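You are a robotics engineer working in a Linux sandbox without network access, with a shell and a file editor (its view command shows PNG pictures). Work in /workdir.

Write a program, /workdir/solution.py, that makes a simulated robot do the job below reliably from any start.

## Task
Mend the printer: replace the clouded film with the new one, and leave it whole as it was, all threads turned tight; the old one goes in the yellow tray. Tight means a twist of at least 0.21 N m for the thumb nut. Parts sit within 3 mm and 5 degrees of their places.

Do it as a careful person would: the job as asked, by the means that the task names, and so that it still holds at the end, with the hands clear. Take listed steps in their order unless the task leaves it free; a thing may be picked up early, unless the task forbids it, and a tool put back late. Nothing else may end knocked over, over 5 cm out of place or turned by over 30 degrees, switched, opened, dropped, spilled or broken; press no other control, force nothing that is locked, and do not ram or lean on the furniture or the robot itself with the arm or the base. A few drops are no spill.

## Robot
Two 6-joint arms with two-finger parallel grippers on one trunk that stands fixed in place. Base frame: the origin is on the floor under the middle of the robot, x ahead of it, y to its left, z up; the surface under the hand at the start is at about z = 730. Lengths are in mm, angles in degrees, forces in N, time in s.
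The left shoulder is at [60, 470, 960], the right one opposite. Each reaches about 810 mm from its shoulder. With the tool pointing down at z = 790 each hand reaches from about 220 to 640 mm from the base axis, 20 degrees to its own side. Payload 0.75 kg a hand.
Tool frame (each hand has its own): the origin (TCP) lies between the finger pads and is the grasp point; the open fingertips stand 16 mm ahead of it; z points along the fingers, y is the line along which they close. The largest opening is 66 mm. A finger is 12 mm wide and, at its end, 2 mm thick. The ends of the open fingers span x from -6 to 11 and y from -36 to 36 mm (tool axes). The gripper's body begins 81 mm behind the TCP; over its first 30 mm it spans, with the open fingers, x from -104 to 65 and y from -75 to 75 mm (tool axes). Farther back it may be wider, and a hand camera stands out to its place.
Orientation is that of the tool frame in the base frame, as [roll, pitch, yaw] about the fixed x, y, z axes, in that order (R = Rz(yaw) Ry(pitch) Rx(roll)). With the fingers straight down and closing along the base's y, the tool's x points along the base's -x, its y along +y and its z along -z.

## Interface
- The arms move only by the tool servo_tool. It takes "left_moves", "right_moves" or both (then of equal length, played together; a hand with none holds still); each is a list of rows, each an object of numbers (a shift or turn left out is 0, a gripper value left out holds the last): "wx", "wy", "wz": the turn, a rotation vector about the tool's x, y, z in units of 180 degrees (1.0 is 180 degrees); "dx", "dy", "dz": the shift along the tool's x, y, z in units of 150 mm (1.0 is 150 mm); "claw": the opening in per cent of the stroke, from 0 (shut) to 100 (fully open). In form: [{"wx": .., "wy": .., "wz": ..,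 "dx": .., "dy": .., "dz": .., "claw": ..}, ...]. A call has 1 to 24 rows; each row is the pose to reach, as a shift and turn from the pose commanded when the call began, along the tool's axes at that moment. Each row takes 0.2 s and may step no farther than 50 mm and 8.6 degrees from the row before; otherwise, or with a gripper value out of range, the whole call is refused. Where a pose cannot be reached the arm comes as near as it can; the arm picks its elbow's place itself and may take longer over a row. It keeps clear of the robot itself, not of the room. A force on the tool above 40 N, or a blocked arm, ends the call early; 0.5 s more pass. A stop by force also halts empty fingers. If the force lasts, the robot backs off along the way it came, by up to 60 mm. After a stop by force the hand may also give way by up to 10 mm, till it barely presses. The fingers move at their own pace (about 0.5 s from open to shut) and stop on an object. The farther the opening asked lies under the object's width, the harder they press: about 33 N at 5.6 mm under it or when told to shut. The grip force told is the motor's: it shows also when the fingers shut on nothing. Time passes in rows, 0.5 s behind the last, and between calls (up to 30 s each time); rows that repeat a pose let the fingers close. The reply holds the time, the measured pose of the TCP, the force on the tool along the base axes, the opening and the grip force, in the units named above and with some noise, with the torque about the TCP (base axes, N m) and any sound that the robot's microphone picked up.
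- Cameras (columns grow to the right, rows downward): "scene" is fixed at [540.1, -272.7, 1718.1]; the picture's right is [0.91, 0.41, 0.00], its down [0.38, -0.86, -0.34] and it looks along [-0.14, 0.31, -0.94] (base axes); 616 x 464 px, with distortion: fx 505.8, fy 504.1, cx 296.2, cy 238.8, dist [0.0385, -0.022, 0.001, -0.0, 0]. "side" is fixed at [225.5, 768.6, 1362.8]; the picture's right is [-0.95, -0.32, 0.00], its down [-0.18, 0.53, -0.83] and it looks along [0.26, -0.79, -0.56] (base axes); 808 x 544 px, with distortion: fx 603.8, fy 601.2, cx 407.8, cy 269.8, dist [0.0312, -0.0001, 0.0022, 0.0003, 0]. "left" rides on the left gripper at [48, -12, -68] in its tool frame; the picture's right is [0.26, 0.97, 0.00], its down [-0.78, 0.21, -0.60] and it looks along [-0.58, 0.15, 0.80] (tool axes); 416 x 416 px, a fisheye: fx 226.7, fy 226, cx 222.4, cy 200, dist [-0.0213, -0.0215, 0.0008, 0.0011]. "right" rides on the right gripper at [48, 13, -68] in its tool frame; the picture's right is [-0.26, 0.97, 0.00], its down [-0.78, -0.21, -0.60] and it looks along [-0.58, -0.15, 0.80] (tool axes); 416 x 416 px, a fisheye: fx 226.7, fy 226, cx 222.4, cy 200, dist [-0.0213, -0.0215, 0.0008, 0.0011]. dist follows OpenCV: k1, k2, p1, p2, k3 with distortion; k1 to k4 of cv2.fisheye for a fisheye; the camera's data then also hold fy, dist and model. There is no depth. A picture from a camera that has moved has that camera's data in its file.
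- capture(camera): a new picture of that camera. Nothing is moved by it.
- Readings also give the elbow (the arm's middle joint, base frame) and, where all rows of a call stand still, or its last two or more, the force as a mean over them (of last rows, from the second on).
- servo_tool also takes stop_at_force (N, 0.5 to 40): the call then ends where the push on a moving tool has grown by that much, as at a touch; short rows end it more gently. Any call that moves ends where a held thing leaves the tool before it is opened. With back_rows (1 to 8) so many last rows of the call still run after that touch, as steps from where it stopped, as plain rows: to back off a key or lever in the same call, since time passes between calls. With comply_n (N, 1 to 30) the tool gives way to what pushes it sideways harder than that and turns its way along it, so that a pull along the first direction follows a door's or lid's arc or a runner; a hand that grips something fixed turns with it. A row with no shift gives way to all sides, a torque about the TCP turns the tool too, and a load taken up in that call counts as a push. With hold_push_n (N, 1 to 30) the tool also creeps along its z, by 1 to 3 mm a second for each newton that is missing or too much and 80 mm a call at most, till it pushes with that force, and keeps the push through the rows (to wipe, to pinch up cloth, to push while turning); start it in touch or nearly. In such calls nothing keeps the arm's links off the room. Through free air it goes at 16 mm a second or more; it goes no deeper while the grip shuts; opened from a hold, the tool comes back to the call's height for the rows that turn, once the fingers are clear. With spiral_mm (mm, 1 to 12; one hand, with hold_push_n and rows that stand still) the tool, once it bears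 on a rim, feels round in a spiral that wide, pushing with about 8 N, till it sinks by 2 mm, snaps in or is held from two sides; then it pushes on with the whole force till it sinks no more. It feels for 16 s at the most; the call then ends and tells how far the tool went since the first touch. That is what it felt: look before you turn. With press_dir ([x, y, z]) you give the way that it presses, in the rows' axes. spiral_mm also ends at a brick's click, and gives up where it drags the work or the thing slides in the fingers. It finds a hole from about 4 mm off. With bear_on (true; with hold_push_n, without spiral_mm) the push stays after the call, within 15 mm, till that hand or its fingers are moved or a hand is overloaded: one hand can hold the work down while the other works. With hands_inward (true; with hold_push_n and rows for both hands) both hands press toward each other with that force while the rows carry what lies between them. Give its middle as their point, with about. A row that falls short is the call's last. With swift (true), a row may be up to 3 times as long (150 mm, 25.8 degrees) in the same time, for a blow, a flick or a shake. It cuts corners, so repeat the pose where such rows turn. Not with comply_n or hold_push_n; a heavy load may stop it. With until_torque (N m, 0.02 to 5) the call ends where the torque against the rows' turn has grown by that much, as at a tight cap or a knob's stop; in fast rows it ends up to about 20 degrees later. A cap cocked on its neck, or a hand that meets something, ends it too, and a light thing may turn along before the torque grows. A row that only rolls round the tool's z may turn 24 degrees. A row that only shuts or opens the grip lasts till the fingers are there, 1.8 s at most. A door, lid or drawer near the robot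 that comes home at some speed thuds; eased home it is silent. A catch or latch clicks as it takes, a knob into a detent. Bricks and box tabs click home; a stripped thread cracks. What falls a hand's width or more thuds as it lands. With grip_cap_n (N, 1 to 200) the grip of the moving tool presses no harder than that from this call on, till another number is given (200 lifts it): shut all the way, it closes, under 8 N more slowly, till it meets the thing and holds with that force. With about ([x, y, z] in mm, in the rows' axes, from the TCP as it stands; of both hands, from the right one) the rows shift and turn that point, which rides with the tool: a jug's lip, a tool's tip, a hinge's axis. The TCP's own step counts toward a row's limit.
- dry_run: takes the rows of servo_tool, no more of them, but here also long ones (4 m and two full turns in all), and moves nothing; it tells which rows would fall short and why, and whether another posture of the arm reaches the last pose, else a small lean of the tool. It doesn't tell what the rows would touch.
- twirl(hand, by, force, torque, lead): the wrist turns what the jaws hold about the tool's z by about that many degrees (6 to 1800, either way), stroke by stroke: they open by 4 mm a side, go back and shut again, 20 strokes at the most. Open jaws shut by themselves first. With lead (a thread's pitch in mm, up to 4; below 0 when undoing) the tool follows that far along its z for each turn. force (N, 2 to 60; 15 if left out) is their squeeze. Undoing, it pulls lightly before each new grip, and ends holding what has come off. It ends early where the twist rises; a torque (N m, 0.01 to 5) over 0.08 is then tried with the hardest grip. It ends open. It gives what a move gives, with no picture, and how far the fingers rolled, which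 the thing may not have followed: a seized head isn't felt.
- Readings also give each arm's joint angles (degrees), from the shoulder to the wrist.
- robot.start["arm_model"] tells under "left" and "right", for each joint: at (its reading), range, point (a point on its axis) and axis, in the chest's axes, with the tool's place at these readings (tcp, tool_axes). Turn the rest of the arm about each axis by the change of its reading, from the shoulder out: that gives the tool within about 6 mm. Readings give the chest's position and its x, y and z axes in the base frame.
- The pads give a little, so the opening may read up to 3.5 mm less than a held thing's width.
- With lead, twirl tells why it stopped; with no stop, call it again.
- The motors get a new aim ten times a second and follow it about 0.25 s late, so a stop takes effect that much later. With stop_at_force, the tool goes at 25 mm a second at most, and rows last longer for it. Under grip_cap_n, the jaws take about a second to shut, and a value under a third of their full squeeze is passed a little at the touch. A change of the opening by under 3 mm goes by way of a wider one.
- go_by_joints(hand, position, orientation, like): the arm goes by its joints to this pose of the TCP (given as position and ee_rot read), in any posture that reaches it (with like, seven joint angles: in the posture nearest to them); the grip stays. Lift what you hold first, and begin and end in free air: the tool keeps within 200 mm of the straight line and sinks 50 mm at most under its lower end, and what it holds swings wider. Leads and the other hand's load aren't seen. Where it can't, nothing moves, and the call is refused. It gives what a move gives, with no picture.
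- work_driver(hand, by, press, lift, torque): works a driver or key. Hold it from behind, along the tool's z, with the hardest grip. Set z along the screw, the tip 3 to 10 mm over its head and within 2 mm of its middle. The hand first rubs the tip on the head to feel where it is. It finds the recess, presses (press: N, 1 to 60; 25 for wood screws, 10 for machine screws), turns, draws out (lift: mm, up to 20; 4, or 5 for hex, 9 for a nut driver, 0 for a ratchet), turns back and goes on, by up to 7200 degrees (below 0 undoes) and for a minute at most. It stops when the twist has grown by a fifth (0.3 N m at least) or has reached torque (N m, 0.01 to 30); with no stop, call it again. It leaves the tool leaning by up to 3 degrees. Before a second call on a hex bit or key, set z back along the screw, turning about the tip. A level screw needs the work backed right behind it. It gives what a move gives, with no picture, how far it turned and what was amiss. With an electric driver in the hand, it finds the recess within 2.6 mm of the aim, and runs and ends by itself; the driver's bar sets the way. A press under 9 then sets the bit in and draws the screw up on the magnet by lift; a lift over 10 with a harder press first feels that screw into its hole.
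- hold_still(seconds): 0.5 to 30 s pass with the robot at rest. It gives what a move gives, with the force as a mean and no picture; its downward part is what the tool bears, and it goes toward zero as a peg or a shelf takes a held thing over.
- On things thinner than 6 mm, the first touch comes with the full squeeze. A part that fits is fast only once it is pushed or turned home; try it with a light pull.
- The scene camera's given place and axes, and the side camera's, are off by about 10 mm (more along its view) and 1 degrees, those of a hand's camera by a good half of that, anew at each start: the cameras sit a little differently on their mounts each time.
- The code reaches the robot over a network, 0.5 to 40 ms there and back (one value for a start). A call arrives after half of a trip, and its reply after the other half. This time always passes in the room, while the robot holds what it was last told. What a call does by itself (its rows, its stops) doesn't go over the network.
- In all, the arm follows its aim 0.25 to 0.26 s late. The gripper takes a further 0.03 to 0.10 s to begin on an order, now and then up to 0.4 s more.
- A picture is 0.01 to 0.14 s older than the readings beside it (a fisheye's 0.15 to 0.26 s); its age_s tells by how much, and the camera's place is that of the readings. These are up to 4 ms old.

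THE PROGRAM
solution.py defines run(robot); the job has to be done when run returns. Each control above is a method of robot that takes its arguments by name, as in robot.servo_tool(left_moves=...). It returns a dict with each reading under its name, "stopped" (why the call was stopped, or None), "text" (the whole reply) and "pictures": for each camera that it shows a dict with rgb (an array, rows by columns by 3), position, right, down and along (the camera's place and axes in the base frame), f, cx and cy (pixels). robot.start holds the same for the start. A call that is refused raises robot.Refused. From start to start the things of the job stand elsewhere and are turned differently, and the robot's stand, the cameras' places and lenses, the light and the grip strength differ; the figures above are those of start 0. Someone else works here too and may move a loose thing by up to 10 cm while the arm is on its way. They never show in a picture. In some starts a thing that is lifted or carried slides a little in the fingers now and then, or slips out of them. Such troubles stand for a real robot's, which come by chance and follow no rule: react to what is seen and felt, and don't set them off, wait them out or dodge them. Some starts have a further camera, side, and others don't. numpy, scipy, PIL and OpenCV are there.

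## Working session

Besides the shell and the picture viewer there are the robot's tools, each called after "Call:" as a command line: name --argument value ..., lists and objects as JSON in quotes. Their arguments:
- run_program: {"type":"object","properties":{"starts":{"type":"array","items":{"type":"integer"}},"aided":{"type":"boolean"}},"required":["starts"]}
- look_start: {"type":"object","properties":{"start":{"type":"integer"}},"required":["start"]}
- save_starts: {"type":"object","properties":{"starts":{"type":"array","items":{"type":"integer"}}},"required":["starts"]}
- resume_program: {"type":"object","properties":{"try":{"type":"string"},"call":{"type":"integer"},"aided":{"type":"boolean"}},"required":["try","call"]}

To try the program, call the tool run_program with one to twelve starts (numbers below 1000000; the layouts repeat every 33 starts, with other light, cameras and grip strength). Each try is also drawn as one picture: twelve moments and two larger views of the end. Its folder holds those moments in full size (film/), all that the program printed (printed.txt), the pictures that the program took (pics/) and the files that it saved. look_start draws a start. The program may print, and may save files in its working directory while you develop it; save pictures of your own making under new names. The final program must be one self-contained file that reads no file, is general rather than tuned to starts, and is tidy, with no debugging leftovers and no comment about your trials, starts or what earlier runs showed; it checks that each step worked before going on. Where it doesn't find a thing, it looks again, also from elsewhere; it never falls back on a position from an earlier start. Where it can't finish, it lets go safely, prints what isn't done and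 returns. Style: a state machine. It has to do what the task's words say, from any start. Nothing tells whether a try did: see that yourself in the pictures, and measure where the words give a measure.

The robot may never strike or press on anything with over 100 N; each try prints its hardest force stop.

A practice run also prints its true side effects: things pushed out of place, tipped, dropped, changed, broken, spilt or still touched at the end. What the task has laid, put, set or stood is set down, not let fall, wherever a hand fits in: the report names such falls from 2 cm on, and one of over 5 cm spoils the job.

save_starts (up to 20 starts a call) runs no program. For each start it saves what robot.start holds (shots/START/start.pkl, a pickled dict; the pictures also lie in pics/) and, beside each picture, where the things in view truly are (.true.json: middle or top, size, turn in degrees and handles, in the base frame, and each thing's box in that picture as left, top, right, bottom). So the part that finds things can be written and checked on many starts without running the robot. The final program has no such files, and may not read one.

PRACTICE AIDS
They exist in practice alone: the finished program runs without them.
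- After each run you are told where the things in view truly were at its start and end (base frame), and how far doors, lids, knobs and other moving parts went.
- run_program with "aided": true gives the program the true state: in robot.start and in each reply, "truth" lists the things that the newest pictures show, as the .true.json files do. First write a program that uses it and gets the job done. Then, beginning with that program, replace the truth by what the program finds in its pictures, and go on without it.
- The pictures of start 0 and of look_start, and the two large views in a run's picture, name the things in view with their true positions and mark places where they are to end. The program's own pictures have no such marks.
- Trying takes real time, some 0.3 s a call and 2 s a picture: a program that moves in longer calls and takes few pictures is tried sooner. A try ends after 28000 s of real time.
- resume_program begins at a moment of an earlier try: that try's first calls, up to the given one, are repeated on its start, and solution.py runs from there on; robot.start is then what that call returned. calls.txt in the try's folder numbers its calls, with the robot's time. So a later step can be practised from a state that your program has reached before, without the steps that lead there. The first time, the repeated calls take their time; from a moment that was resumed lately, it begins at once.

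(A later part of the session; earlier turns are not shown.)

```bash
cd /workdir && cat src/10_geom.py src/20_shapes.py src/30_vision.py
```

```text
from collections import Counter, namedtuple
from contextlib import suppress
from functools import lru_cache
from itertools import chain, product

import cv2
import numpy as np
from scipy.spatial.transform import Rotation
import pickle, time, sys  #DBG
np.set_printoptions(precision=2, suppress=True, linewidth=250)  #DBG
LOG = {'calls': 0, 'n': 0, 't': 0}  #DBG
def trace(*a): print('[%d %.0fs]' % (LOG['calls'], LOG['t']), *a, file=LOG.get('f') or sys.stdout, flush=True)  #DBG

# ---------------------------------------------------------------------------
# Poses (4 x 4 matrices, mm and degrees)
# ---------------------------------------------------------------------------


def pose(rotation, position):
    T = np.eye(4)
    T[:3, :3], T[:3, 3] = rotation, position
    return T


def inv(T):
    return pose(T[:3, :3].T, -T[:3, :3].T @ T[:3, 3])


def apply(T, points):
    return np.asarray(points, float) @ T[:3, :3].T + T[:3, 3]


def twist(x):
    """The pose for a shift x[:3] and a rotation vector x[3:]."""
    return pose(cv2.Rodrigues(np.radians(np.array(x[3:], float)))[0], x[:3])


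def untwist(T):
    return np.r_[T[:3, 3], Rotation.from_matrix(T[:3, :3]).as_rotvec(degrees=True)]


def shift(x=0.0, y=0.0, z=0.0):
    return pose(np.eye(3), (x, y, z))


def turn_x(angle):
    return twist([0, 0, 0, angle, 0, 0])


def turn_y(angle):
    return twist([0, 0, 0, 0, angle, 0])


def turn_z(angle):
    return twist([0, 0, 0, 0, 0, angle])


def wrap(angle):
    return (angle + 180) % 360 - 180


def norm(v):
    return np.linalg.norm(v, axis=-1)


def lean_of(T):
    """The level rotation vector that tips the vertical into T's z axis."""
    z = T[:3, 2]
    side = np.hypot(z[0], z[1])
    return np.array([-z[1], z[0], 0]) * np.degrees(np.arctan2(side, z[2])) / max(side, 1e-9)


def leaned(lean):
    return twist(np.r_[0, 0, 0, lean])


def tilt_of(T):
    return np.degrees(np.arccos(np.clip(T[2, 2], -1, 1)))


def yaw_of(T):
    return np.degrees(np.arctan2(T[1, 0] - T[0, 1], T[0, 0] + T[1, 1]))


def levelled(T, z=None):
    return shift(T[0, 3], T[1, 3], T[2, 3] if z is None else z) @ turn_z(yaw_of(T))


def slopes(function, size, step=0.01):
    """The Jacobian at zero of a function of a vector."""
    at_zero = function(np.zeros(size))
    return np.array([function(d) - at_zero for d in np.eye(size) * step]).T / step


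def block(xs, ys, zs):
    return np.array([(x, y, z) for x in xs for y in ys for z in zs], float)


DOWN = turn_y(180)

# ---------------------------------------------------------------------------
# Arm kinematics
# ---------------------------------------------------------------------------

UPPER_ARM, UPPER_BEND, FOREARM, HAND = 305.85, 11.23, 300.0, 199.7
JOINT_LOW = np.array([-170, -100, 24, -150, 12, -171])
JOINT_HIGH = np.array([170, 66, 172, 150, 122, 171])


def joint_margin(q):
    return min((q - JOINT_LOW).min(), (JOINT_HIGH - q).min())


class Chain:
    """Waist, shoulder, elbow and a three-joint wrist."""

    def __init__(self, shoulder, sense):
        self.shoulder, self.sense = np.array(shoulder, float), sense

    def forward(self, q):
        s = self.sense
        return (shift(*self.shoulder) @ turn_z(s * q[0]) @ turn_y(q[1] + UPPER_BEND) @ shift(z=UPPER_ARM)
                @ turn_y(q[2] - UPPER_BEND) @ shift(z=FOREARM)
                @ turn_z(s * q[3]) @ turn_y(q[4]) @ turn_z(s * q[5]) @ shift(z=HAND))

    def inverse(self, T):
        x, y, z = T[:3, 3] - HAND * T[:3, 2] - self.shoulder
        cosine = (x * x + y * y + z * z - UPPER_ARM ** 2 - FOREARM ** 2) / (2 * UPPER_ARM * FOREARM)
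        elbow = np.arccos(np.clip(cosine, -1, 1))
        upper = (np.arctan2(np.hypot(x, y), z)
                 - np.arctan2(FOREARM * np.sin(elbow), UPPER_ARM + FOREARM * np.cos(elbow)))
        waist, upper, elbow = np.degrees([np.arctan2(y, x), upper, elbow])
        R = (turn_z(waist) @ turn_y(upper + elbow))[:3, :3].T @ T[:3, :3]
        a, b, c = np.degrees([np.arctan2(R[1, 2], R[0, 2]), np.arccos(np.clip(R[2, 2], -1, 1)),
                              np.arctan2(R[2, 1], -R[2, 0])])
        s = self.sense
        return np.array([s * waist, upper - UPPER_BEND, elbow + UPPER_BEND, s * a, b, s * c])


# ---------------------------------------------------------------------------
# Shapes of the things. The printer's frame has its origin on the deck midway
# between the studs, x toward the tower and y along the studs; each part has
# its origin in the middle of its underside and the same axes when mounted.
# ---------------------------------------------------------------------------

OTHER, RED, BLUE, BLACK, CREAM, STEEL, WHITE, GREEN, YELLOW, HOLE, UNSURE = range(11)


class Shape:
    """A body made of upright prisms: (outline, bottom, top, material)."""

    def __init__(self, *prisms):
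        self.prisms = prisms
        normals, offsets, first, edges = [], [], [], []
        for outline, bottom, top, _ in prisms:
            along = np.roll(outline, -1, 0) - outline
            outward = np.c_[along[:, 1], -along[:, 0]] / norm(along)[:, None]
            first.append(len(normals))
            normals += [(a, b, 0) for a, b in outward] + [(0, 0, 1), (0, 0, -1)]
            offsets += list((outward * outline).sum(1)) + [top, -bottom]
            low, high = (np.c_[outline, np.full(len(outline), z)] for z in (bottom, top))
            edges += [np.stack(ends, 1) for ends in
                      ((low, np.roll(low, -1, 0)), (high, np.roll(high, -1, 0)), (low, high))]
        self.normals, self.offsets, self.first = np.array(normals, float), np.array(offsets, float), first
        self.edges = np.concatenate(edges)
        self.materials = np.array([p[3] for p in prisms])
        self.hulls = [np.concatenate([np.c_[p[0], np.full(len(p[0]), z)] for z in p[1:3]]) for p in prisms]
        self.points = dotted(self.edges, 12)
        self.low, self.high = self.points.min(0), self.points.max(0)

    def hulls_of(self, material):
        return [hull for hull, m in zip(self.hulls, self.materials) if m == material]

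    def cast(self, T, rays):
        """Distance and material that camera rays meet, with the body at T in the camera's frame."""
        rate = rays @ T[:3, :3] @ self.normals.T
        rate[np.abs(rate) < 1e-9] = 1e-9
        t = (self.offsets - self.normals @ inv(T)[:3, 3]) / rate
        enter = np.maximum.reduceat(np.where(rate < 0, t, -np.inf), self.first, 1)
        leave = np.minimum.reduceat(np.where(rate > 0, t, np.inf), self.first, 1)
        enter[(enter > leave) | (enter < 0)] = np.inf
        return enter.min(1), np.where(np.isfinite(enter.min(1)), self.materials[enter.argmin(1)], OTHER)

    def distance(self, T, points, most=30.0):
        """A lower bound of the points' distance from the body at T (negative inside), up to most."""
        points = apply(inv(T), points)
        points = points[((points > self.low - most) & (points < self.high + most)).all(1)]
        if not len(points):
            return most
        return np.maximum.reduceat(points @ self.normals.T - self.offsets, self.first, 1).min()


def dotted(edges, gap):
    """Points along edges, at most gap apart."""
    points = np.concatenate([np.linspace(a, b, int(norm(b - a) / gap) + 2) for a, b in edges])
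    return np.unique(points.round(1), axis=0)


def box(x0, x1, y0, y1, bottom, top, material):
    return np.array([(x0, y0), (x1, y0), (x1, y1), (x0, y1)], float), bottom, top, material


def disc(x, y, radius, bottom, top, material, sides=12):
    a = np.arange(sides) * 2 * np.pi / sides
    return np.c_[x + radius * np.cos(a), y + radius * np.sin(a)], bottom, top, material


def ring(x_out, y_out, x_in, y_in, *rest):
    return [box(-x_out, -x_in, -y_out, y_out, *rest), box(x_in, x_out, -y_out, y_out, *rest),
            box(-x_in, x_in, y_in, y_out, *rest), box(-x_in, x_in, -y_out, -y_in, *rest)]


TABLE, DECK, STUD_Y, STUD_TOP, FILM_TOP, FRAME_TOP = 730.0, 60.0, 86.0, 42.0, 6.0, 32.0
CARRIER = [*ring(48, 98, 38, 64, 1.8, 6, BLUE), *ring(48, 98, 44, 72, 0, 1.8, BLUE), box(-68, -48, -16.7, 16.7, 0, 20, BLUE)]
NEW_FILM = Shape(*CARRIER)
OLD_FILM = Shape(*CARRIER, box(-38, 38, -64, 64, 0, 1.8, CREAM))
FRAME = Shape(*ring(46.8, 73.9, 38.7, 64.4, 0, 26, BLACK),
              box(-13.9, 13.9, 73.9, 98, 0, 26, BLACK), box(-13.9, 13.9, -98, -73.9, 0, 26, BLACK),
              *[disc(0, y, 4, 25, 26.02, HOLE) for y in (-STUD_Y, STUD_Y)])
NUT = Shape(disc(0, 0, 14, 5, 20, RED), disc(0, 0, 9, 0, 5, UNSURE), disc(0, 0, 3.1, 19, 20.02, BLACK))
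TRAY = Shape(*ring(78.5, 118.5, 74, 114, 0, 24, YELLOW), box(-74, 74, -114, 114, 0, 4, YELLOW))
PRINTER = Shape(box(-70.5, 114.3, -104, 104, -3, 0, STEEL), box(-72, 116.7, -106, 106, -58, -3, WHITE),
                box(92.5, 111.2, -21.6, 21.6, 0, 155, BLACK),
                box(76, 94, -18, 18, 118, 148, UNSURE), box(86, 94, -6, 6, 0, 155, UNSURE),
                *[disc(0, y, 3.2, 0, STUD_TOP, UNSURE, 6) for y in (-STUD_Y, STUD_Y)])
SCREEN = Shape(box(-35, 35, -61.5, 61.5, -1, 0.2, BLACK))
# Space to keep out of: the robot's platform (base frame), and the leaflet and all else behind the printer.
PLATFORM = Shape(box(-200, 178, -800, 800, 600, 836, UNSURE))
BACKDROP = [Shape(box(150, 600, -70, 800, -60, 210, UNSURE)), Shape(box(300, 600, -800, -70, -60, 210, UNSURE))]
ROOM_AT_TAB = Shape(box(-90, -48, -20, 20, 0, 20, UNSURE))

# One finger in the tool's frame, with y counted from its pad: cross-sections
# (z, x from, x to, y from, y to) and three straight edges of its outline.
FINGER = np.array([(16, -0.5, 8.5, 0, 2.5), (-25, -15.5, 16, 4, 22.5), (-36, -19, 20, 5, 23),
                   (-40.5, -21, 24, 5.5, 40.5), (-54.5, -25, 22.5, 7, 33), (-80, -20, 14, 8.5, 33)])
FINGER_EDGES = np.array([[(2.47, -0.15, 16.69), (-3.02, 0.16, 14.11)],
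                         [(-4.18, 0.76, 8.14), (-24.36, 6.48, -48.52)],
                         [(9.40, 4.24, 11.46), (15.72, 17.61, -19.11)]])


# The rest of the hand: the fingers' rail, the camera, the housing opposite to it and the wrist.
HAND_BLOCKS = [block((-30, 35), (-75, 75), (-125, -79)), block((30, 68), (-28, 28), (-100, -58)),
               block((-102, -30), (-21, 21), (-135, -96)), block((-112, -100), (-21, 21), (-135, -108)),
               block((-32, 32), (-36, 36), (-230, -125))]


def finger_hulls(width):
    corners = np.array([[(x, y + width / 2, s[0]) for x in s[1:3] for y in s[3:]] for s in FINGER])
    return [corners[i:i + 2].reshape(-1, 3) * (1, side, 1) for side in (-1, 1) for i in range(len(FINGER) - 1)]


@lru_cache
def hand_points(width):
    """Points on the edges of the hand, for keeping it clear of things."""
    pairs = [(i, i | bit) for i in range(8) for bit in (1, 2, 4) if not i & bit]
    return dotted([(h[i], h[j]) for h in finger_hulls(width) + HAND_BLOCKS for i, j in pairs], 12)


# ---------------------------------------------------------------------------
# Pictures
# ---------------------------------------------------------------------------

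MAT_BRIGHTNESS = 135
# Hue and its tolerance, least saturation and least value.
COLOURS = {GREEN: (150, 28, 0.16, 48), CREAM: (55, 25, 0.11, 130), YELLOW: (52, 14, 0.42, 50),
           BLUE: (215, 22, 0.3, 35), RED: (3, 16, 0.36, 40)}
TELLING = (RED, BLUE, BLACK, CREAM, YELLOW)
CELL = 3.0
GRID = np.stack(np.meshgrid(np.arange(150, 780, CELL), np.arange(-660, 660, CELL), indexing="ij"), -1)

# CONTRAST[a, b] weighs red, green and blue so that material a comes out above b.
CONTRAST = np.zeros((UNSURE + 1, UNSURE + 1, 3), np.float32)
for _a, _others, _weights in [
        (RED, [OTHER, GREEN, BLUE, BLACK, CREAM, STEEL, WHITE, YELLOW], (1, -1, 0)),
        (BLUE, [OTHER, GREEN, BLACK, CREAM, STEEL, WHITE, YELLOW], (-0.4, -0.6, 1)),
        (BLACK, [CREAM, STEEL, WHITE, YELLOW], (-1 / 3, -1 / 3, -1 / 3)),
        (BLACK, [OTHER], (0.8, -1.5, 0)),
        (BLACK, [GREEN], (1.3, -1.3, 0)),
        (HOLE, [BLACK], (-1 / 3, -1 / 3, -1 / 3)),
        (YELLOW, [OTHER, GREEN, STEEL, WHITE], (1, 0, -1))]:
    CONTRAST[_a, _others], CONTRAST[_others, _a] = _weights, np.negative(_weights)


def sample(image, pixels):
    p = pixels.astype(np.float32)
    return cv2.remap(image, p[..., 0], p[..., 1], cv2.INTER_LINEAR)


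class View:
    """One picture: its lens, its colours sorted into materials, and the camera's pose."""

    def __init__(self, picture):
        self.focal = np.array([picture["f"], picture.get("fy", picture["f"])])
        self.centre = np.array([picture["cx"], picture["cy"]])
        self.dist = np.array(picture.get("dist", np.zeros(5)))
        self.fisheye = picture.get("model") == "fisheye"
        axes = np.array([picture[k] for k in ("right", "down", "along")]).T
        self.pose = pose(Rotation.from_matrix(axes).as_matrix(), picture["position"])
        self.image = self.balanced(picture["rgb"])
        self.labels = self.labelled(self.image)
        self.over_mat = cv2.blur(np.float32(self.labels == GREEN), (21, 21)) > 0.1
        rows, columns = self.labels.shape
        self.pixels = np.stack(np.meshgrid(np.arange(columns), np.arange(rows)), -1)
        self.hide([])

    @staticmethod
    def balanced(rgb):
        """The picture with its colour cast set by what is grey, and its brightness by the green mat."""
        image = cv2.GaussianBlur(np.asarray(rgb, np.float32), (0, 0), 0.7) + 0.5
        for most in (0.3, 0.12):
            _, saturation, value = cv2.split(cv2.cvtColor(image, cv2.COLOR_RGB2HSV))
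            grey = image[(saturation < most) & (value > 30) & (value < 240)]
            if len(grey) > 500:
                image /= np.median(grey / grey[:, 1:2], axis=0)
        mat = image[View.labelled(image) == GREEN, 1]
        return image * np.float32(MAT_BRIGHTNESS / np.percentile(mat, 70)) if len(mat) > 500 else image

    @staticmethod
    def labelled(image):
        hue, saturation, value = cv2.split(cv2.cvtColor(image, cv2.COLOR_RGB2HSV))
        labels = np.where(value < 80, BLACK, OTHER).astype(np.uint8)
        for material, (middle, span, least_saturation, least_value) in COLOURS.items():
            labels[(np.abs(wrap(hue - middle)) < span) & (saturation > least_saturation) & (value > least_value)] = material
        return labels

    def covered(self, hulls):
        """The pixels that convex bodies (base frame) cover."""
        mask = np.zeros(self.labels.shape, np.uint8)
        mix = np.linspace(0, 1, 6)[:, None, None, None]
        for hull in hulls:
            corners = apply(inv(self.pose), hull)
            points = (corners[:, None] * mix + corners[None] * (1 - mix)).reshape(-1, 3)
            points = points[points[:, 2] > (0.05 if self.fisheye else 0.6) * norm(points)]
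            if len(points):
                cv2.fillConvexPoly(mask, cv2.convexHull(np.round(self.project(points)).astype(np.int32)), 1)
        return mask > 0

    def hide(self, hulls):
        """Rule out convex bodies; self.free is each pixel's distance to what is ruled out."""
        seen = np.zeros(self.labels.shape, np.uint8)
        seen[2:-2, 2:-2] = 1
        if self.fisheye:
            seen[norm(self.pixels - self.centre) > 1.025 * self.focal[0]] = 0
        seen[self.covered(hulls)] = 0
        self.free = cv2.distanceTransform(seen, cv2.DIST_L2, 3)

    def from_above(self, image, height):
        """What an image of this view shows on a level plane, cell by cell of the grid."""
        return self.at(image, self.project(apply(inv(self.pose), np.dstack([GRID, np.full(GRID.shape[:2], height)]))))

    def stretch(self, radius):
        k, s = self.dist, radius * radius
        return 1 + s * (k[0] + s * (k[1] + (s * (k[2] + s * k[3]) if self.fisheye else 0)))

    def project(self, points):
        side = np.hypot(points[..., 0], points[..., 1]) + 1e-9
        radius = np.arctan2(side, points[..., 2])
        radius = np.minimum(radius, 1.6) if self.fisheye else np.tan(np.minimum(radius, 1.0))
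        return points[..., :2] * (radius * self.stretch(radius) / side)[..., None] * self.focal + self.centre

    def rays(self, pixels):
        xy = (pixels - self.centre) / self.focal
        radius = side = norm(xy) + 1e-9
        for _ in range(8):
            radius = np.minimum(side / self.stretch(radius), 1.6)
        angle = radius if self.fisheye else np.arctan(radius)
        return np.concatenate([xy * (np.sin(angle) / side)[..., None], np.cos(angle)[..., None]], -1)

    def at(self, image, pixels):
        p = np.clip(np.round(pixels).astype(int), 0, np.array(image.shape[1::-1]) - 1)
        return image[p[..., 1], p[..., 0]]

    def across(self, points, directions):
        """Pixels of points on edges, and the unit normals of those edges in the picture."""
        pixels = self.project(points)
        along = self.project(points + directions * 1e-4) - pixels
        along /= norm(along)[:, None] + 1e-12
        return pixels, np.c_[along[:, 1], -along[:, 0]]

    def find_edges(self, pixels, normals, weights, reach):
        """Where the weighted colour drops, within reach along each normal; and whether it does."""
        t = np.arange(-reach - 3, reach + 3.1, 0.5)
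        line = pixels[:, None] + normals[:, None] * t[:, None]
        colour = sample(self.image, line)
        value, light = (colour * weights[:, None]).sum(2), colour.mean(2)
        drop = (value[:, :-4] - value[:, 4:]) * (sample(self.free, line)[:, 2:-2] > 2)
        share = drop / (np.maximum(light[:, :-4], light[:, 4:]) + 15)
        t = t[2:-2]
        peak = (drop[:, 4:-4] >= drop[:, 3:-5]) & (drop[:, 4:-4] > drop[:, 5:-3])
        score = peak * share[:, 4:-4] * np.exp(-0.5 * (t[4:-4] / reach) ** 2)
        row, best = np.arange(len(pixels)), score.argmax(1) + 4
        near = best[:, None] + np.arange(-4, 5)
        mass = np.maximum(drop[row[:, None], near] - 0.5 * drop[row, best][:, None], 1e-6)
        found = pixels + normals * ((mass * t[near]).sum(1) / mass.sum(1))[:, None]
        return found, (score.max(1) > 0) & (share[row, best] > 0.08)


def cast(bodies, rays):
    depth, material = np.full(len(rays), np.inf), np.zeros(len(rays), int)
    for shape, T in bodies:
        d, m = shape.cast(T, rays)
        material, depth = np.where(d < depth, m, material), np.minimum(d, depth)
    return depth, material


def visible_edges(view, shape, T, bodies, gap=4):
    """Points of a shape's edges where the picture should change from one material to another."""
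    ends = apply(T, shape.edges)
    length = norm(ends[:, 1] - ends[:, 0]) * view.focal[0] / np.maximum(norm(ends.mean(1)), 40)
    count = np.round(length / gap + 0.3).astype(int)
    edge = np.repeat(np.arange(len(count)), count)
    part = (np.arange(len(edge)) - np.repeat(np.cumsum(count) - count, count) + 0.5) / count[edge]
    direction = ends[edge, 1] - ends[edge, 0]
    points = ends[edge, 0] + direction * part[:, None]
    pixels, normals = view.across(points, direction)
    keep = (points[:, 2] > 5) & (view.at(view.free, pixels) > 4)
    points, pixels, normals = points[keep], pixels[keep], normals[keep]
    if not len(points):
        return points, pixels, normals, np.zeros((0, 3))
    beside = view.rays(pixels[:, None] + normals[:, None] * np.array([-2.5, -0.02, 0.02, 2.5])[:, None])
    depth, material = (a.reshape(-1, 4) for a in cast(bodies, beside.reshape(-1, 3)))
    material[(material == OTHER) & view.at(view.over_mat, pixels)[:, None]] = GREEN
    weights = CONTRAST[material[:, 1], material[:, 2]]
    keep = ((np.abs(depth[:, 1:3].min(1) - norm(points)) < 1 + 0.004 * norm(points)) & weights.any(1)
            & (material[:, 0] == material[:, 1]) & (material[:, 2] == material[:, 3]))
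    return points[keep], pixels[keep], normals[keep], weights[keep]


def solve_pose(view, T, points, found, normals, scale, guess, belief):
    """Move T so that its points lie on the found edges; belief is the information on the guess."""
    for _ in range(4):
        seen = apply(T, points)
        pixels = view.project(seen)
        miss = ((pixels - found) * normals).sum(1)
        rate = np.stack([((view.project(seen + 0.01 * axis) - pixels) * normals).sum(1) * 100
                         for axis in T[:3, :3].T], 1)
        J = np.c_[rate, np.radians(np.cross(points, rate))]
        weight = 1 / (1 + (miss / scale) ** 2) ** 2 / max(scale, 1.0) ** 2
        information = J.T @ (J * weight[:, None])
        pull = J.T @ (weight * miss) + belief @ untwist(inv(guess) @ T)
        T = T @ twist(-np.linalg.solve(information + belief, pull))
    return T, miss, information


def spread(sigmas, frame=np.eye(4)):
    """The information on a body's pose that may shift and turn by sigmas in a frame fixed to it."""
    J = slopes(lambda d: untwist(inv(frame) @ twist(d) @ frame), 6) / np.array(sigmas)[:, None]
    return J.T @ J


class Fit:
    """The pose (base frame) at which a group of shapes best matches the picture's edges."""

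    def __init__(self, view, group, guess, belief, others, reach=6, start=None):
        camera = inv(view.pose)
        others = [(shape, camera @ T) for shape, T in others]
        T = camera @ (guess if start is None else start)
        self.pose, self.quality, self.count, self.expected = guess, 0.0, 0, 0
        for reach in [r for r in (20, 14, 9, 6, 4, 3, 2, 2) if r <= reach]:
            bodies = [(shape, T @ place) for shape, place in group]
            lists = [visible_edges(view, *body, bodies + others) for body in bodies]
            points, pixels, normals, weights = (np.concatenate(a) for a in zip(*lists))
            if len(points) < 8:
                return
            found, ok = view.find_edges(pixels, normals, weights, reach)
            T, miss, self.information = solve_pose(view, T, apply(inv(T), points[ok]), found[ok], normals[ok],
                                                   reach / 2, camera @ guess, belief)
        self.pose, self.count, self.expected = view.pose @ T, int((np.abs(miss) < 1.2).sum()), len(points)
        self.quality = self.count / self.expected


def agreement(view, bodies, others, material):
    """Of the pixels where bodies should show a material, the share that does."""
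    camera = inv(view.pose)
    pixels = view.pixels[view.covered([apply(T, h) for shape, T in bodies for h in shape.hulls]) & (view.free > 0)]
    pixels = pixels[::1 + len(pixels) // 1500]
    if not len(pixels):
        return 0.0
    own, other = (cast([(shape, camera @ T) for shape, T in group], view.rays(pixels)) for group in (bodies, others))
    pixels = pixels[(own[1] == material) & (own[0] < other[0] + 3)]
    return (view.at(view.labels, pixels) == material).sum() / (len(pixels) + 5)


def propose(view, group, floor, period, hidden=False, area=True, count=3):
    """Level poses on a floor at which a group of shapes covers its own colours, the best first."""
    half, far = 42, 1e5
    line = np.arange(-half, half + 1) * CELL
    material = cast([(shape, shift(z=-far) @ T) for shape, T in group], block(line, line, [-far]) / far)[1]
    materials = set(material) & set(TELLING)
    yaws = np.arange(0.0, period, 6 if period > 30 else 30)
    scores = np.zeros((len(yaws), *GRID.shape[:2]), np.float32)
    for m in materials:
        inside = np.float32(material == m).reshape(len(line), -1)
        around = cv2.dilate(inside, np.ones((7, 7))) - inside
        kernel = (inside / inside.sum() - around / around.sum()) / len(materials)
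        height = np.median([apply(T, hull)[:, 2].mean() for shape, T in group for hull in shape.hulls_of(m)])
        seen = view.from_above(np.where((view.free == 0) | hidden, UNSURE, view.labels), floor + height)
        seen = np.float32((seen == m) + 0.15 * (seen == UNSURE))
        for score, yaw in zip(scores, yaws):
            turned = cv2.warpAffine(kernel, cv2.getRotationMatrix2D((half, half), yaw, 1), kernel.shape)
            score += cv2.filter2D(seen, -1, turned, borderType=cv2.BORDER_CONSTANT) * area
    for _ in range(count):
        k, i, j = np.unravel_index(scores.argmax(), scores.shape)
        if scores[k, i, j] < 0.2:
            return
        LOG['score'] = scores[k, i, j]  #DBG
        yield shift(*GRID[i, j], floor) @ turn_z(yaws[k])
        apart = np.abs((yaws - yaws[k] + period / 2) % period - period / 2)
        scores[apart < 45, max(i - 8, 0):i + 9, max(j - 8, 0):j + 9] = 0


def aim_roughly(view, bodies, span=9):
    """The turn about the camera (base frame) that best lays the bodies over their colours."""
    rays = view.rays(view.pixels[::4, ::4].reshape(-1, 2))
    material = cast([(shape, inv(view.pose) @ T) for shape, T in bodies], rays)[1]
    keep = np.flatnonzero(np.isin(material, TELLING))
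    keep = keep[::1 + len(keep) // 1000]
    rays, material = rays[keep], material[keep]
    weight = 1 / np.sqrt(np.bincount(material, minlength=1)[material])

    def score(turn):
        pixels = view.project(apply(turn, rays))
        return weight @ np.where(view.at(view.free, pixels) > 0, view.at(view.labels, pixels) == material, 0.4)

    angles = np.arange(-span, span + 1)
    best = max((leaned([a, b, c]) for a in angles for b in angles for c in (-8, -4, 0, 4, 8)), key=score)
    return view.pose @ best @ inv(view.pose)


def fit_mount(shots, nominal):
    """The camera's pose on the tool, from pictures (view, opening) of the fingers; and the fit's quality."""
    best = nominal, 0.0
    for ahead in (0, 12, -12):
        T = inv(nominal @ shift(z=ahead))
        for reach in (24, 24, 14, 8, 4, 3):
            lists = []
            for view, width in shots:
                for side in (-1, 1):
                    for (a, b), count, way in zip(FINGER_EDGES, (6, 30, 20), (-side, -side, side)):
                        points = (np.linspace(a, b, count) + (0, width / 2, 0)) * (1, side, 1)
                        pixels, normals = view.across(apply(T, points), T[:3, :3] @ ((b - a) * (1, side, 1)) * way)
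                        dark = np.tile(CONTRAST[WHITE, BLACK], (count, 1))
                        lists.append((points, *view.find_edges(pixels, -normals, dark, reach), normals))
            points, found, ok, normals = (np.concatenate(a) for a in zip(*lists))
            T, miss, _ = solve_pose(view, T, points[ok], found[ok], normals[ok], reach / 2,
                                    inv(nominal), spread((8, 8, 8, 0.8, 0.8, 0.8)))
        best = max(best, (inv(T), (np.abs(miss) < 0.8).sum() / len(ok)), key=lambda b: b[1])
        if best[1] > 0.9:
            break
    return best
```

```bash
cd /workdir && cat src/40_arm.py src/45_grips.py
```

```text
# ---------------------------------------------------------------------------
# Moving an arm
# ---------------------------------------------------------------------------

FULL_OPEN = 66.0
# For each joint, in degrees: how far its command must lie below or above its reading before it moves,
# what sag and friction add to that for each metre of reach, and the least step that is worth asking for.
FRICTION_BAND = np.array([[-0.13, -0.53, -0.55, -0.18, -0.35, -0.15], [0.16, 0.65, 0.15, 0.15, 0.24, 0.2]])
BAND_PER_METRE = np.array([[0, -4.5, 0, 0, 0, 0], [0, -2.0, 0, 0, 0, 0]])
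LEAST_STEP = np.array([0.04, 0.1, 0.05, 0.03, 0.03, 0.05])
# With a straighter elbow than this, the joints' friction alone reads as a force that stops the arm.
STIFF_ELBOW = 39


class Trouble(Exception):
    """A step did not work."""


def eased(count):
    """Shares of a way, for about so many rows, starting and ending slowly."""
    count = int(np.ceil(max(count, 0.1)))
    paces = np.r_[1.0] if count == 1 else np.r_[0.5, np.ones(count - 1), 0.5, 0.15]
    return np.cumsum(paces) / paces.sum()


class Arm:
    """One arm. Poses are true ones: the readings corrected by what the hand's camera has shown."""

    def __init__(self, link, name):
        self.link, self.name = link, name
        model = link.reading["arm_model"][name]
        self.chain = Chain(np.add(link.reading["chest position"], model["point"][1]), np.sign(model["axis"][0][2]))
        self.side = 1 if name == "left" else -1
        self.error = np.zeros(6)
        self.mount = None
        self.read()
        self.extra_lead = np.zeros((2, 6))
        self.guess_command()

    def get(self, key):
        return self.link.reading[f"{self.name}_{key}"]

    def read(self):
        """Join the joint readings with the finer reading of the tool's position."""
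        q = np.delete(np.array(self.get("joint angles"), float), 2)
        J = slopes(lambda d: self.chain.forward(q + d)[:3, 3], 6)
        miss = self.get("position") - self.chain.forward(q)[:3, 3]
        self.q = q + J.T @ np.linalg.solve(J @ J.T + 6 * np.eye(3), miss)
        self.width = self.get("gripper_width")

    @property
    def pose(self):
        return self.pose_at(self.q)

    def pose_at(self, q):
        return self.chain.forward(q + self.error)

    def joints_for(self, T):
        return wrap(self.chain.inverse(T) - self.error)

    def drawn_in(self, T):
        """Joint angles for a pose, drawn toward the shoulder until the elbow is bent enough to move freely."""
        inward = (self.chain.shoulder - T[:3, 3])[:2]
        for distance in range(0, 200, 3):
            q = self.joints_for(shift(*inward * distance / norm(inward)) @ T)
            if q[2] > STIFF_ELBOW:
                break
        return q

    def band(self, q):
        reach = norm((apply(self.chain.forward(q), (0, 0, -HAND / 2)) - self.chain.shoulder)[:2])
        return FRICTION_BAND + BAND_PER_METRE * reach / 1000 + self.extra_lead

    def guess_command(self):
        self.command, self.command_known = self.q + np.clip(0, *self.band(self.q)), False

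    def fix_command(self):
        """Rows count from the commanded pose, which is never told; go_by_joints sets it outright."""
        if not self.command_known:
            T = self.chain.forward(self.command)
            self.link.call("go_by_joints", hand=self.name, position=T[:3, 3].tolist(),
                           orientation=Rotation.from_matrix(T[:3, :3]).as_euler("xyz", degrees=True).tolist(),
                           like=np.insert(self.command, 2, 0).tolist())
            self.command_known = True

    def send(self, commands, width):
        """Play joint commands as rows of servo_tool, after setting the opening if one is given."""
        steps, swift = [self.command] * (width is not None), False
        for last, q in zip([self.command] + commands, commands):
            x = untwist(inv(self.chain.forward(last)) @ self.chain.forward(q))
            size = max(norm(x[:3]) / 48, norm(x[3:]) / 8.3)
            swift = swift or size > 1
            steps += list(np.linspace(last, q, int(size / 3) + 2)[1:])
        for i in range(0, len(steps), 24):
            origin, rows = inv(self.chain.forward(self.command)), []
            for self.command in steps[i:i + 24]:
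                x = untwist(origin @ self.chain.forward(self.command)) / (150, 150, 150, 180, 180, 180)
                rows.append(dict(zip(("dx", "dy", "dz", "wx", "wy", "wz"), x.round(7).tolist())))
            if width is not None and i == 0:
                rows[0]["claw"] = float(np.clip(100 * width / FULL_OPEN, 0, 100))
            stopped = self.link.call("servo_tool", swift=bool(swift), **{self.name + "_moves": rows})["stopped"]
            if stopped:
                self.guess_command()
                raise Trouble(stopped)

    def drive(self, path, rest=0, free=True, width=None):
        """Go through joint angles, leading each joint by its friction; in free air, adapt that lead."""
        commands, first, last, way = [], self.q, self.q, np.zeros(6)
        for q in path:
            if joint_margin(q) < -5:
                trace('beyond reach', q, self.chain.forward(q)[:3, 3])  #DBG
                raise Trouble(f"a pose lies beyond the {self.name} arm's reach")
            moves = (np.abs(q - last) > LEAST_STEP) | ((q - last) * way > 0)
            way, last = np.where(moves, np.sign(q - last), way), np.where(moves, q, last)
            low, high = self.band(q)
            commands.append(last + (low + high) / 2 + way * (high - low) / 2)
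        self.send(commands + commands[-1:] * rest, width)
        LOG.setdefault('moves', []).append((LOG['calls'], self.name, free, first, last, self.q, way, self.extra_lead.copy(), len(path), rest))  #DBG
        if np.abs(last - first).max() > 3:
            self.extra_lead *= 0.5
        elif free:
            self.extra_lead = np.clip(self.extra_lead + 0.4 * (last - self.q) * [way < 0, way > 0], -0.4, 0.4)

    def through(self, corners, pace, turn):
        """Rows of joint angles along straight lines between corners, at so many mm and degrees a row."""
        steps = [untwist(inv(self.pose_at(a)) @ self.pose_at(a + (b - a) / 10)) * 10 for a, b in zip(corners, corners[1:])]
        rows = np.cumsum([0] + [max(norm(x[:3]) / pace, norm(x[3:]) / turn, 1e-6) for x in steps])
        return np.array([np.interp(eased(rows[-1]) * rows[-1], rows, angles) for angles in np.transpose(corners)]).T

    def move(self, T, pace=15.0, **options):
        """Go straight to a pose close by, at so many mm a row."""
        start = self.pose
        x = untwist(inv(start) @ T)
        shares = eased(max(norm(x[:3]) / pace, norm(x[3:]) / 6))
        self.drive([self.joints_for(start @ twist(x * f)) for f in shares], **options)

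    def rise(self, height, **options):
        self.move(shift(z=height) @ self.pose, **options)

    def slide(self, height, step):
        """Go up or down in steps for as long as the hand follows; tell whether it got there."""
        start = self.pose
        for z in np.linspace(0, height, int(np.ceil(abs(height) / step)) + 1)[1:]:
            self.move(shift(z=z) @ start, pace=5, free=False)
            lag = (start[2, 3] + z - self.pose[2, 3]) * np.sign(height)
            trace('   slide %.1f lag %.1f' % (z, lag), (self.pose - start)[:2, 3], self.get('contact_force'))  #DBG
            if lag > (8 if height > 0 else 5):
                return False
        return True

    def stir(self, T, radius, roll=0.0):
        """Keep pressing while the wrist takes the tool round a pose in a spiral, rocking it about the vertical."""
        start = self.pose

        def offset(A):
            return np.r_[(A - start)[:2, 3], yaw_of(A @ inv(start))]

        phase = np.arange(0, 7 * radius, np.pi / 4)
        size = np.interp(phase, (0, phase[-4], phase[-1]), (1 / radius, 1, 0))
        spiral = np.array([radius * np.cos(phase), radius * np.sin(phase), roll * np.sin(0.6 * phase)]) * size
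        J = slopes(lambda d: offset(self.pose_at(self.q + np.r_[0, 0, 0, d])), 3)
        turns = np.linalg.solve(J, spiral + offset(T)[:, None]).T
        leads = np.where(np.diff(turns, axis=0, prepend=0) < 0, *self.band(self.q)[:, 3:])
        self.send([np.r_[self.command[:3], wrist] for wrist in self.q[3:] + turns + leads], None)

    def feel_for_hole(self):
        """The robot's own search, which presses harder than stir."""
        self.link.call("servo_tool", hold_push_n=4, spiral_mm=4, press_dir=(-self.pose[2, :3]).tolist(),
                       **{self.name + "_moves": [{"dz": 0}] * 2})
        self.guess_command()
        self.fix_command()

    def settle(self, T, side=0.6, height=1.5, roll=None, point=(0, 0, 0)):
        """Creep up on a pose in free air; the wrist, which sticks least, makes the last small steps."""
        def miss(q):
            A = self.pose_at(q)
            return np.r_[apply(A, point) - apply(T, point), untwist(A @ inv(T))[3:]] / allowed

        allowed = np.array([side, side, height, 0.8, 0.8, roll or 0.7 * side])
        for _ in range(5):
            left = miss(self.q)
            if np.abs(left).max() < 1:
                break
            J = slopes(lambda d: miss(self.q + np.r_[0, 0, 0, d]), 3)
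            change = -np.linalg.lstsq(J, left, rcond=None)[0]
            if np.abs(left + J @ change).max() < 0.9:
                self.drive([self.q + np.r_[0, 0, 0, change]])
            else:
                self.move(T)
        trace('   settled', _, miss(self.q) * allowed)  #DBG

    def set_opening(self, width, rest=0):
        self.send([self.command] * rest, width)

    def grips(self, width):
        return width - 4 < self.width < width + 3 and self.get("grip_force") > 8

    def relax(self):
        """Stop pressing on whatever the hand touches."""
        self.drive([self.q], free=False)

    def hulls(self):
        """Convex bodies (base frame) that cover the hand and the arm."""
        joint = block(*[(-45, 45)] * 3)
        bones = [apply(self.pose, (0, 0, -HAND)), self.get("elbow"), self.chain.shoulder]
        return ([apply(self.pose, h) for h in finger_hulls(self.width) + HAND_BLOCKS]
                + [np.r_[joint + a, joint + b] for a, b in zip(bones, bones[1:])])


class Link:
    """The robot, its latest readings and its two arms."""

    def __init__(self, robot):
        self.robot, self.reading = robot, dict(robot.start)
        self.arms = [Arm(self, "left"), Arm(self, "right")]
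        self.scene_camera = None

    def call(self, control, **arguments):
        try:
            reply = getattr(self.robot, control)(**arguments)
        except self.robot.Refused as refusal:
            raise Trouble(f"{control} was refused: {refusal}") from None
        LOG['calls'] += 1; LOG['t'] = reply.get('time', LOG['t'])  #DBG
        if LOG.get('f'): pickle.dump((LOG['calls'], control, arguments, {k: v for k, v in reply.items() if k not in ('pictures', 'truth')}, {a.name: a.command for a in self.arms}), open('raw.pkl', 'ab'))  #DBG
        if reply.get('truth'): LOG['truth'] = reply['truth']  #DBG
        extra = [l for l in reply['text'].split('\n') if not l.startswith(('left_', 'right_', 'time', 'chest', 'taken', 'stops so')) and 'joints allow' not in l]  #DBG
        if extra: trace('  reply', control, extra)  #DBG
        if "time" in reply:
            self.reading.update(reply)
            for arm in self.arms:
                arm.read()
        return reply

    def capture(self, camera, mounted=True):
        """A view with the robot itself ruled out."""
        picture = self.call("capture", camera=camera)["pictures"][camera]
        view = View(picture)
        view.n = LOG['calls']; view.picture = picture; view.camera = camera  #DBG
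        if camera == "scene" and self.scene_camera is not None:
            view.pose = self.scene_camera
        hulls = []
        for arm in self.arms:
            if arm.name != camera:
                hulls += arm.hulls()
            elif mounted:
                view.pose = arm.pose @ arm.mount
                hulls += [apply(arm.pose, h) for h in finger_hulls(arm.width)]
        view.hide(hulls)
        return view


# ---------------------------------------------------------------------------
# Grips
# ---------------------------------------------------------------------------

PAD = np.array([3.0, 0.0, 13.5])
NUT_WIDTH = 27.0
# tool is the tool's pose in the thing's frame.
Grip = namedtuple("Grip", "tool width cost")


def pinch(x, y, height, yaw, lean, width, cost=0.0, pad=PAD[0]):
    """A grip across a width at (x, y) of a thing, with the fingertips down to a height, leaning about the pads."""
    tip = 2.5 * np.cos(np.radians(lean)) + 4.5 * abs(np.sin(np.radians(lean)))
    tool = shift(x, y, height + tip) @ turn_z(yaw) @ turn_y(-lean) @ DOWN @ shift(-pad, 0, -PAD[2])
    return Grip(tool, width, cost + (lean / 15) ** 2)


def nut_grip(yaw, lean, firm=False):
    """On the wrist's axis, a nut is turned by one joint alone; in the middle of the pads, it is held more firmly."""
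    return pinch(0, 0, 7.5, yaw, lean, NUT_WIDTH, pad=2.5 if lean or firm else 0.0)


LEANS = (0, 10, -10, 20, -20, 30, -30, 40, -40, 50)
NUT_GRIPS = [nut_grip(yaw, lean) for yaw in range(15, 360, 30) for lean in LEANS]
# The frame is taken off its middle, toward the camera, which then sees one of its ends.
FRAME_GRIPS = [pinch(x, y, height, yaw, lean, 8, cost) for x in (-42.8, 42.8) for y, yaw in ((30, -90), (-30, 90))
               for height, cost in ((11, 0), (17, 1)) for lean in LEANS]
FILM_GRIPS = [pinch(-58, 0, 9, yaw, lean, width, cost) for lean in LEANS
              for yaw, width, cost in ((-90, 20, 0), (90, 20, 0), (0, 33.4, 5), (180, 33.4, 5))]
```

```bash
cd /workdir && cat src/50_world.py
```

```text
# ---------------------------------------------------------------------------
# Where things are
# ---------------------------------------------------------------------------


def room_in(cells):
    """For each cell of the grid, the distance to the nearest one that is not among these."""
    return cv2.distanceTransform(np.uint8(cells), cv2.DIST_L2, 3) * CELL


def footprint(bodies):
    """The cells of the grid that bodies stand on."""
    covered = np.zeros(GRID.shape[:2], np.uint8)
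    for shape, T in bodies:
        cells = (apply(T, np.concatenate(shape.hulls))[:, :2] - GRID[0, 0]) / CELL
        cv2.fillConvexPoly(covered, cv2.convexHull(np.int32(cells[:, ::-1].round())), 1)
    return covered > 0


class Printer:
    """A Kalman filter on the printer's place (x, y, z, yaw) and on each joint's offset and play."""
    OFFSET = np.array([1.3, 0.8, 0.8, 3.5, 1.5, 4.5])
    PLAY = np.array([0.12, 0.08, 0.08, 0.2, 0.2, 0.15])

    def __init__(self, arms, T):
        self.arms = arms
        self.x = np.r_[T[:3, 3], yaw_of(T), np.zeros(24)]
        self.P = np.diag(np.square(np.r_[30, 30, 4, 6, np.tile(np.r_[self.OFFSET, self.PLAY], 2)]))

    @property
    def pose(self):
        return shift(*self.x[:3]) @ turn_z(self.x[3])

    def error(self, arm, x):
        return x[4:].reshape(2, 2, 6)[self.arms.index(arm)].sum(0)

    def may_have_slid(self, distance):
        self.P[[0, 1, 3], [0, 1, 3]] += np.square([distance, distance, 0.3 * distance])

    def may_have_played(self, arm):
        play = 10 + 12 * self.arms.index(arm) + np.arange(6)
        keep = np.ones(len(self.x))
        keep[play] = 0.5
        self.x *= keep
        self.P *= np.outer(keep, keep)
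        self.P[play, play] += 0.75 * self.PLAY ** 2
        arm.error = self.error(arm, self.x)

    def observe(self, arm, view, group, others, start=None):
        """Match the printer to a hand camera's picture, and learn from it if it matches."""
        def seen(x):
            return inv(arm.chain.forward(arm.q + self.error(arm, x)) @ arm.mount) @ shift(*x[:3]) @ turn_z(x[3])

        expected = inv(seen(self.x))
        H = slopes(lambda d: untwist(expected @ seen(self.x + d)), len(self.x))
        belief = np.linalg.inv(4 * H @ self.P @ H.T + np.diag([1, 1, 1, 0.1, 0.1, 0.1]))
        fit = Fit(view, group, self.pose, belief, others, 6 if start is None else 14, start)
        miss = untwist(inv(self.pose) @ fit.pose)
        trace('  look', arm.name, 'q %.2f' % fit.quality, fit.count, miss)  #DBG
        if fit.quality > 0.55 and fit.count > 30:
            noise = np.linalg.inv(fit.information / 8 + 1e-4 * np.eye(6)) + np.diag([0.02] * 3 + [0.002] * 3)
            if miss @ np.linalg.solve(H @ self.P @ H.T + noise, miss) > 16:
                trace('  printer slid?')  #DBG
                self.may_have_slid(3)
            gain = self.P @ H.T @ np.linalg.inv(H @ self.P @ H.T + noise)
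            self.x += gain @ miss
            self.P -= gain @ H @ self.P
            self.P = (self.P + self.P.T) / 2
            for each in self.arms:
                each.error = self.error(each, self.x)
            view.pose = arm.pose @ arm.mount
            return True
        return False


class Thing:
    """A loose part. Its pose is kept relative to its parent: the printer, an arm, or None for the room.

    A nut is fast when it is tight, and undone by so many degrees from there.
    """

    def __init__(self, name, shape, period, seat=None, grips=()):
        self.name, self.shape, self.period, self.seat, self.grips = name, shape, period, seat, grips
        self.colour = shape.materials[0]
        self.parent = self.local = None
        self.lost = True
        self.fast, self.undone = True, 0.0

    @property
    def mounted(self):
        return isinstance(self.parent, Printer)

    @property
    def pose(self):
        return self.local if self.parent is None else self.parent.pose @ self.local

    def least_turned(self, T, before):
        """Of the poses in which the thing looks as it does at T, the one nearest to another."""
        return T @ turn_z(self.period * round(yaw_of(inv(T) @ before) / self.period))

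    def put(self, T, parent=None):
        self.parent, self.local = parent, twist(untwist(T if parent is None else inv(parent.pose) @ T))
        self.lost = False


class World:
    """What the cameras have shown of the printer, its parts, the tray and the free mat."""

    def __init__(self, link):
        self.link, self.printer = link, None
        self.nuts = [Thing(f"{name} thumb nut", NUT, 30, shift(0, y, FRAME_TOP), NUT_GRIPS)
                     for name, y in (("left", STUD_Y), ("right", -STUD_Y))]
        self.frame = Thing("frame", FRAME, 180, shift(z=FILM_TOP), FRAME_GRIPS)
        self.old_film = Thing("clouded film", OLD_FILM, 360, shift(), FILM_GRIPS)
        self.new_film = Thing("new film", NEW_FILM, 360, shift(), FILM_GRIPS)
        self.tray = Thing("tray", TRAY, 180)
        self.things = [*self.nuts, self.frame, self.old_film, self.new_film, self.tray]
        self.mat, self.bare = np.zeros((2, *GRID.shape[:2]), bool)

    @property
    def table(self):
        return self.printer.pose[2, 3] - DECK

    def bodies(self, *without):
        known = [(t.shape, t.pose) for t in self.things if t.local is not None and t not in without]
        return known + [(PRINTER, self.printer.pose)] * (self.printer not in without)

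    def held_by(self, arm):
        return next((t for t in self.things if t.parent is arm), None)

    def in_tray(self, thing):
        if thing.lost or self.tray.lost or thing.parent:
            return False
        return (np.abs(apply(inv(self.tray.pose) @ thing.pose, thing.shape.points)) < (80, 120, 32)).all()

    def on_studs(self, thing):
        T = inv(self.printer.pose) @ thing.pose
        return norm((T - thing.seat)[:2, 3]) < 4 and T[2, 3] < STUD_TOP - 2

    def find_printer(self, view):
        """Look for the whole printer, as it stands at the start."""
        parts = [*self.nuts, self.frame, self.old_film]
        group = [(t.shape, t.seat) for t in parts]
        whole = group + [(PRINTER, shift())]
        fits = [Fit(view, whole, T @ turn_z(yaw), spread((20, 20, 10, 2, 2, 10)), [], 14 if view.fisheye else 4)
                for T in propose(view, group, TABLE + DECK, 180, count=2) for yaw in (0, 180)]
        trace('  find printer', view.camera, [(round(f.quality, 2), f.count, f.pose[:3, 3], round(yaw_of(f.pose))) for f in fits])  #DBG
        fits = [f for f in fits if f.quality > 0.5]
        if fits:
            self.printer = Printer(self.link.arms, levelled(max(fits, key=lambda f: f.count).pose, TABLE + DECK))
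            for part in parts:
                part.parent, part.local, part.lost = self.printer, part.seat, False
        return bool(fits)

    def printer_group(self):
        """The printer with the parts that sit on it, and all the other bodies."""
        parts = [t for t in self.things if t.parent is self.printer and t.local is t.seat]
        group = [(t.shape, t.seat) for t in parts] or [(SCREEN, shift())]
        return [(PRINTER, shift())] + group, self.bodies(self.printer, *parts)

    def look(self, arm, at_printer=False, first=False):
        """A picture from a hand. Where the printer shows in it, it corrects the hand's and the printer's pose."""
        self.printer.may_have_played(arm)
        self.printer.may_have_slid(0.2)
        view = self.link.capture(arm.name)
        group, others = self.printer_group()
        P = self.printer.pose
        start = aim_roughly(view, [(shape, P @ T) for shape, T in group]) @ P if first else None
        found = self.printer.observe(arm, view, group, others, start)
        snap(self, view)  #DBG
        if at_printer and not found:
            self.printer.may_have_slid(30)
            starts = [P] + [T @ turn_z(180 * (abs(wrap(yaw_of(T) - yaw_of(P))) > 90))
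                            for T in propose(view, group, P[2, 3], 360)]
            if not any(self.printer.observe(arm, view, group, others, T) for T in starts):
                raise Trouble("the printer is not where it was")
        return view

    def measure(self, view, thing, sigmas, starts=(np.eye(4),), frame=np.eye(4)):
        """Match a thing close to where it is thought to be; sigmas and starts are given in a frame fixed to it."""
        guess, belief, best = thing.pose, spread(sigmas, frame), None
        for start in starts:
            fit = Fit(view, [(thing.shape, shift())], guess, belief, self.bodies(thing), 14,
                      guess @ frame @ start @ inv(frame))
            best = fit if best is None or fit.count * fit.quality > best.count * best.quality else best
            if best.quality > 0.85:
                break
        trace('  measure', thing.name, 'q %.2f' % best.quality, best.count, untwist(inv(guess) @ best.pose), versus(self, thing, best.pose))  #DBG
        if best.quality < 0.5 or best.count < 20 or not self.looks_like(view, thing, best.pose):
            return False
        thing.put(best.pose, thing.parent)
        return True

    def measure_held(self, view, thing):
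        """Match a held thing, which may have slid or swung between the pads."""
        starts = [shift(z=z) @ turn_y(angle) for angle in (0, 8, -8, 18, -18, 30, -30) for z in (0, 7)]
        return self.measure(view, thing, (4, 1, 4, 1.5, 6, 1.5), starts, inv(thing.local) @ shift(*PAD))

    def locate(self, view, thing):
        """Match a thing that the hands don't hold where it was; if that is not convincing, in the whole picture."""
        return self.search(view, thing, [thing.pose @ turn_z(yaw) for yaw in (0, 15 if thing.shape is NUT else 4, -4)])

    def looks_like(self, view, thing, T):
        others = self.bodies(thing)
        if thing.colour == BLUE and (agreement(view, [(OLD_FILM, T)], others, CREAM) > 0.4) != (thing is self.old_film):
            return False
        return agreement(view, [(thing.shape, T)], others, thing.colour) > 0.45

    def candidates(self, view, thing):
        """Poses at which a picture may show a thing: on the table, or on the printer."""
        others, P = self.bodies(thing), self.printer.pose
        alike = view.covered([apply(T, hull) for shape, T in others for hull in shape.hulls_of(thing.colour)])
        deck = footprint([(PRINTER, P)])
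        for floor, area in ((self.table, ~deck & ~footprint([(shape, P) for shape in BACKDROP])), (P[2, 3], deck)):
            yield from propose(view, [(thing.shape, shift())], floor, thing.period, alike, area)
        if thing.seat is not None and view.fisheye:
            yield P @ thing.seat

    def search(self, view, thing, guesses=()):
        """Put a thing where it best matches the picture; it is lost if it matches nowhere."""
        others, best, best_score = self.bodies(thing), None, 0
        belief = spread((10, 10, 2, 1, 1, 10) if view.fisheye else (10, 10, 0.2, 0.1, 0.1, 10))
        for T in chain(guesses, self.candidates(view, thing)):
            if any(shape is thing.shape and norm((place - T)[:3, 3]) < 20 for shape, place in others):
                continue
            fit = Fit(view, [(thing.shape, shift())], T, belief, others, 14 if view.fisheye else 4)
            score = fit.count * fit.quality * (fit.quality > (0.5 if view.fisheye else 0.4))
            if thing.local is not None:
                fit.pose = thing.least_turned(fit.pose, thing.pose)
                score /= 1 + norm(untwist(inv(thing.pose) @ fit.pose)) / 200
            if score > best_score and self.looks_like(view, thing, fit.pose):
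                best, best_score = fit, score
                if fit.quality > 0.88 and view.fisheye:
                    break
        trace('  search', view.camera, thing.name, *(('q %.2f' % best.quality, best.count, best.pose[:3, 3], round(yaw_of(best.pose)), versus(self, thing, best.pose)) if best else ['NOT FOUND']))  #DBG
        thing.lost = best is None
        if best:
            self.place(thing, best.pose)
        return not thing.lost

    def place(self, thing, T):
        """Note where a thing was seen: in its place on the printer, or loose."""
        thing.put(T)
        if thing.seat is not None:
            off = thing.least_turned(inv(self.printer.pose @ thing.seat) @ T, shift())
            if norm(off[:2, 3]) < 4 and tilt_of(off) < 3:
                if thing.shape is NUT and -3 < off[2, 3] < 9:
                    thing.put(T, self.printer)
                elif abs(off[2, 3]) < 3 and abs(yaw_of(off)) < 3:
                    thing.parent, thing.local = self.printer, thing.seat
            if thing.shape is NUT and not thing.mounted:
                thing.fast = False

    def survey(self):
        """See from above whether the loose things that no arm hides still lie where they did."""
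        view = self.overview()
        for thing in self.things:
            if thing.local is None:
                self.search(view, thing)
            elif thing.parent is None and not thing.lost:
                pixels = view.project(apply(inv(view.pose) @ thing.pose, thing.shape.points))
                if (view.at(view.free, pixels) > 0).mean() > 0.6:
                    before = thing.pose
                    if self.search(view, thing, [before]) and norm(untwist(inv(before) @ thing.pose)[:3]) < 12:
                        thing.put(before)

    def overview(self):
        """A picture from the scene camera, whose pose is set by the printer; it also renews the free table."""
        view = self.link.capture("scene")
        if self.link.scene_camera is None:
            P = self.printer.pose
            group, others = self.printer_group()
            belief = spread((8, 8, 15, 1, 1, 1), inv(P) @ view.pose)
            for T in propose(view, group[1:], P[2, 3], 180, count=1):
                fit = Fit(view, group, P, belief, others, 4, shift(*(T - P)[:3, 3]) @ P)
                trace('  camera', fit.quality, fit.count, untwist(inv(P) @ fit.pose))  #DBG
                if fit.quality > 0.5 and norm((fit.pose - P)[:3, 3]) < 80:
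                    view.pose = self.link.scene_camera = P @ inv(fit.pose) @ view.pose
        snap(self, view)  #DBG
        labels, light, seen = (view.from_above(a, self.table) for a in (view.labels, view.image[..., 1], view.free > 0))
        self.mat[seen] = labels[seen] == GREEN
        uneven = cv2.morphologyEx(light, cv2.MORPH_GRADIENT, np.ones((3, 3))) > 0.12 * light
        off_mat = room_in(room_in(self.mat) < 15) - 15
        self.bare[seen] = (self.mat | (labels == OTHER) & (off_mat < 120) & (~uneven | (off_mat < 8)))[seen]
        return view
```

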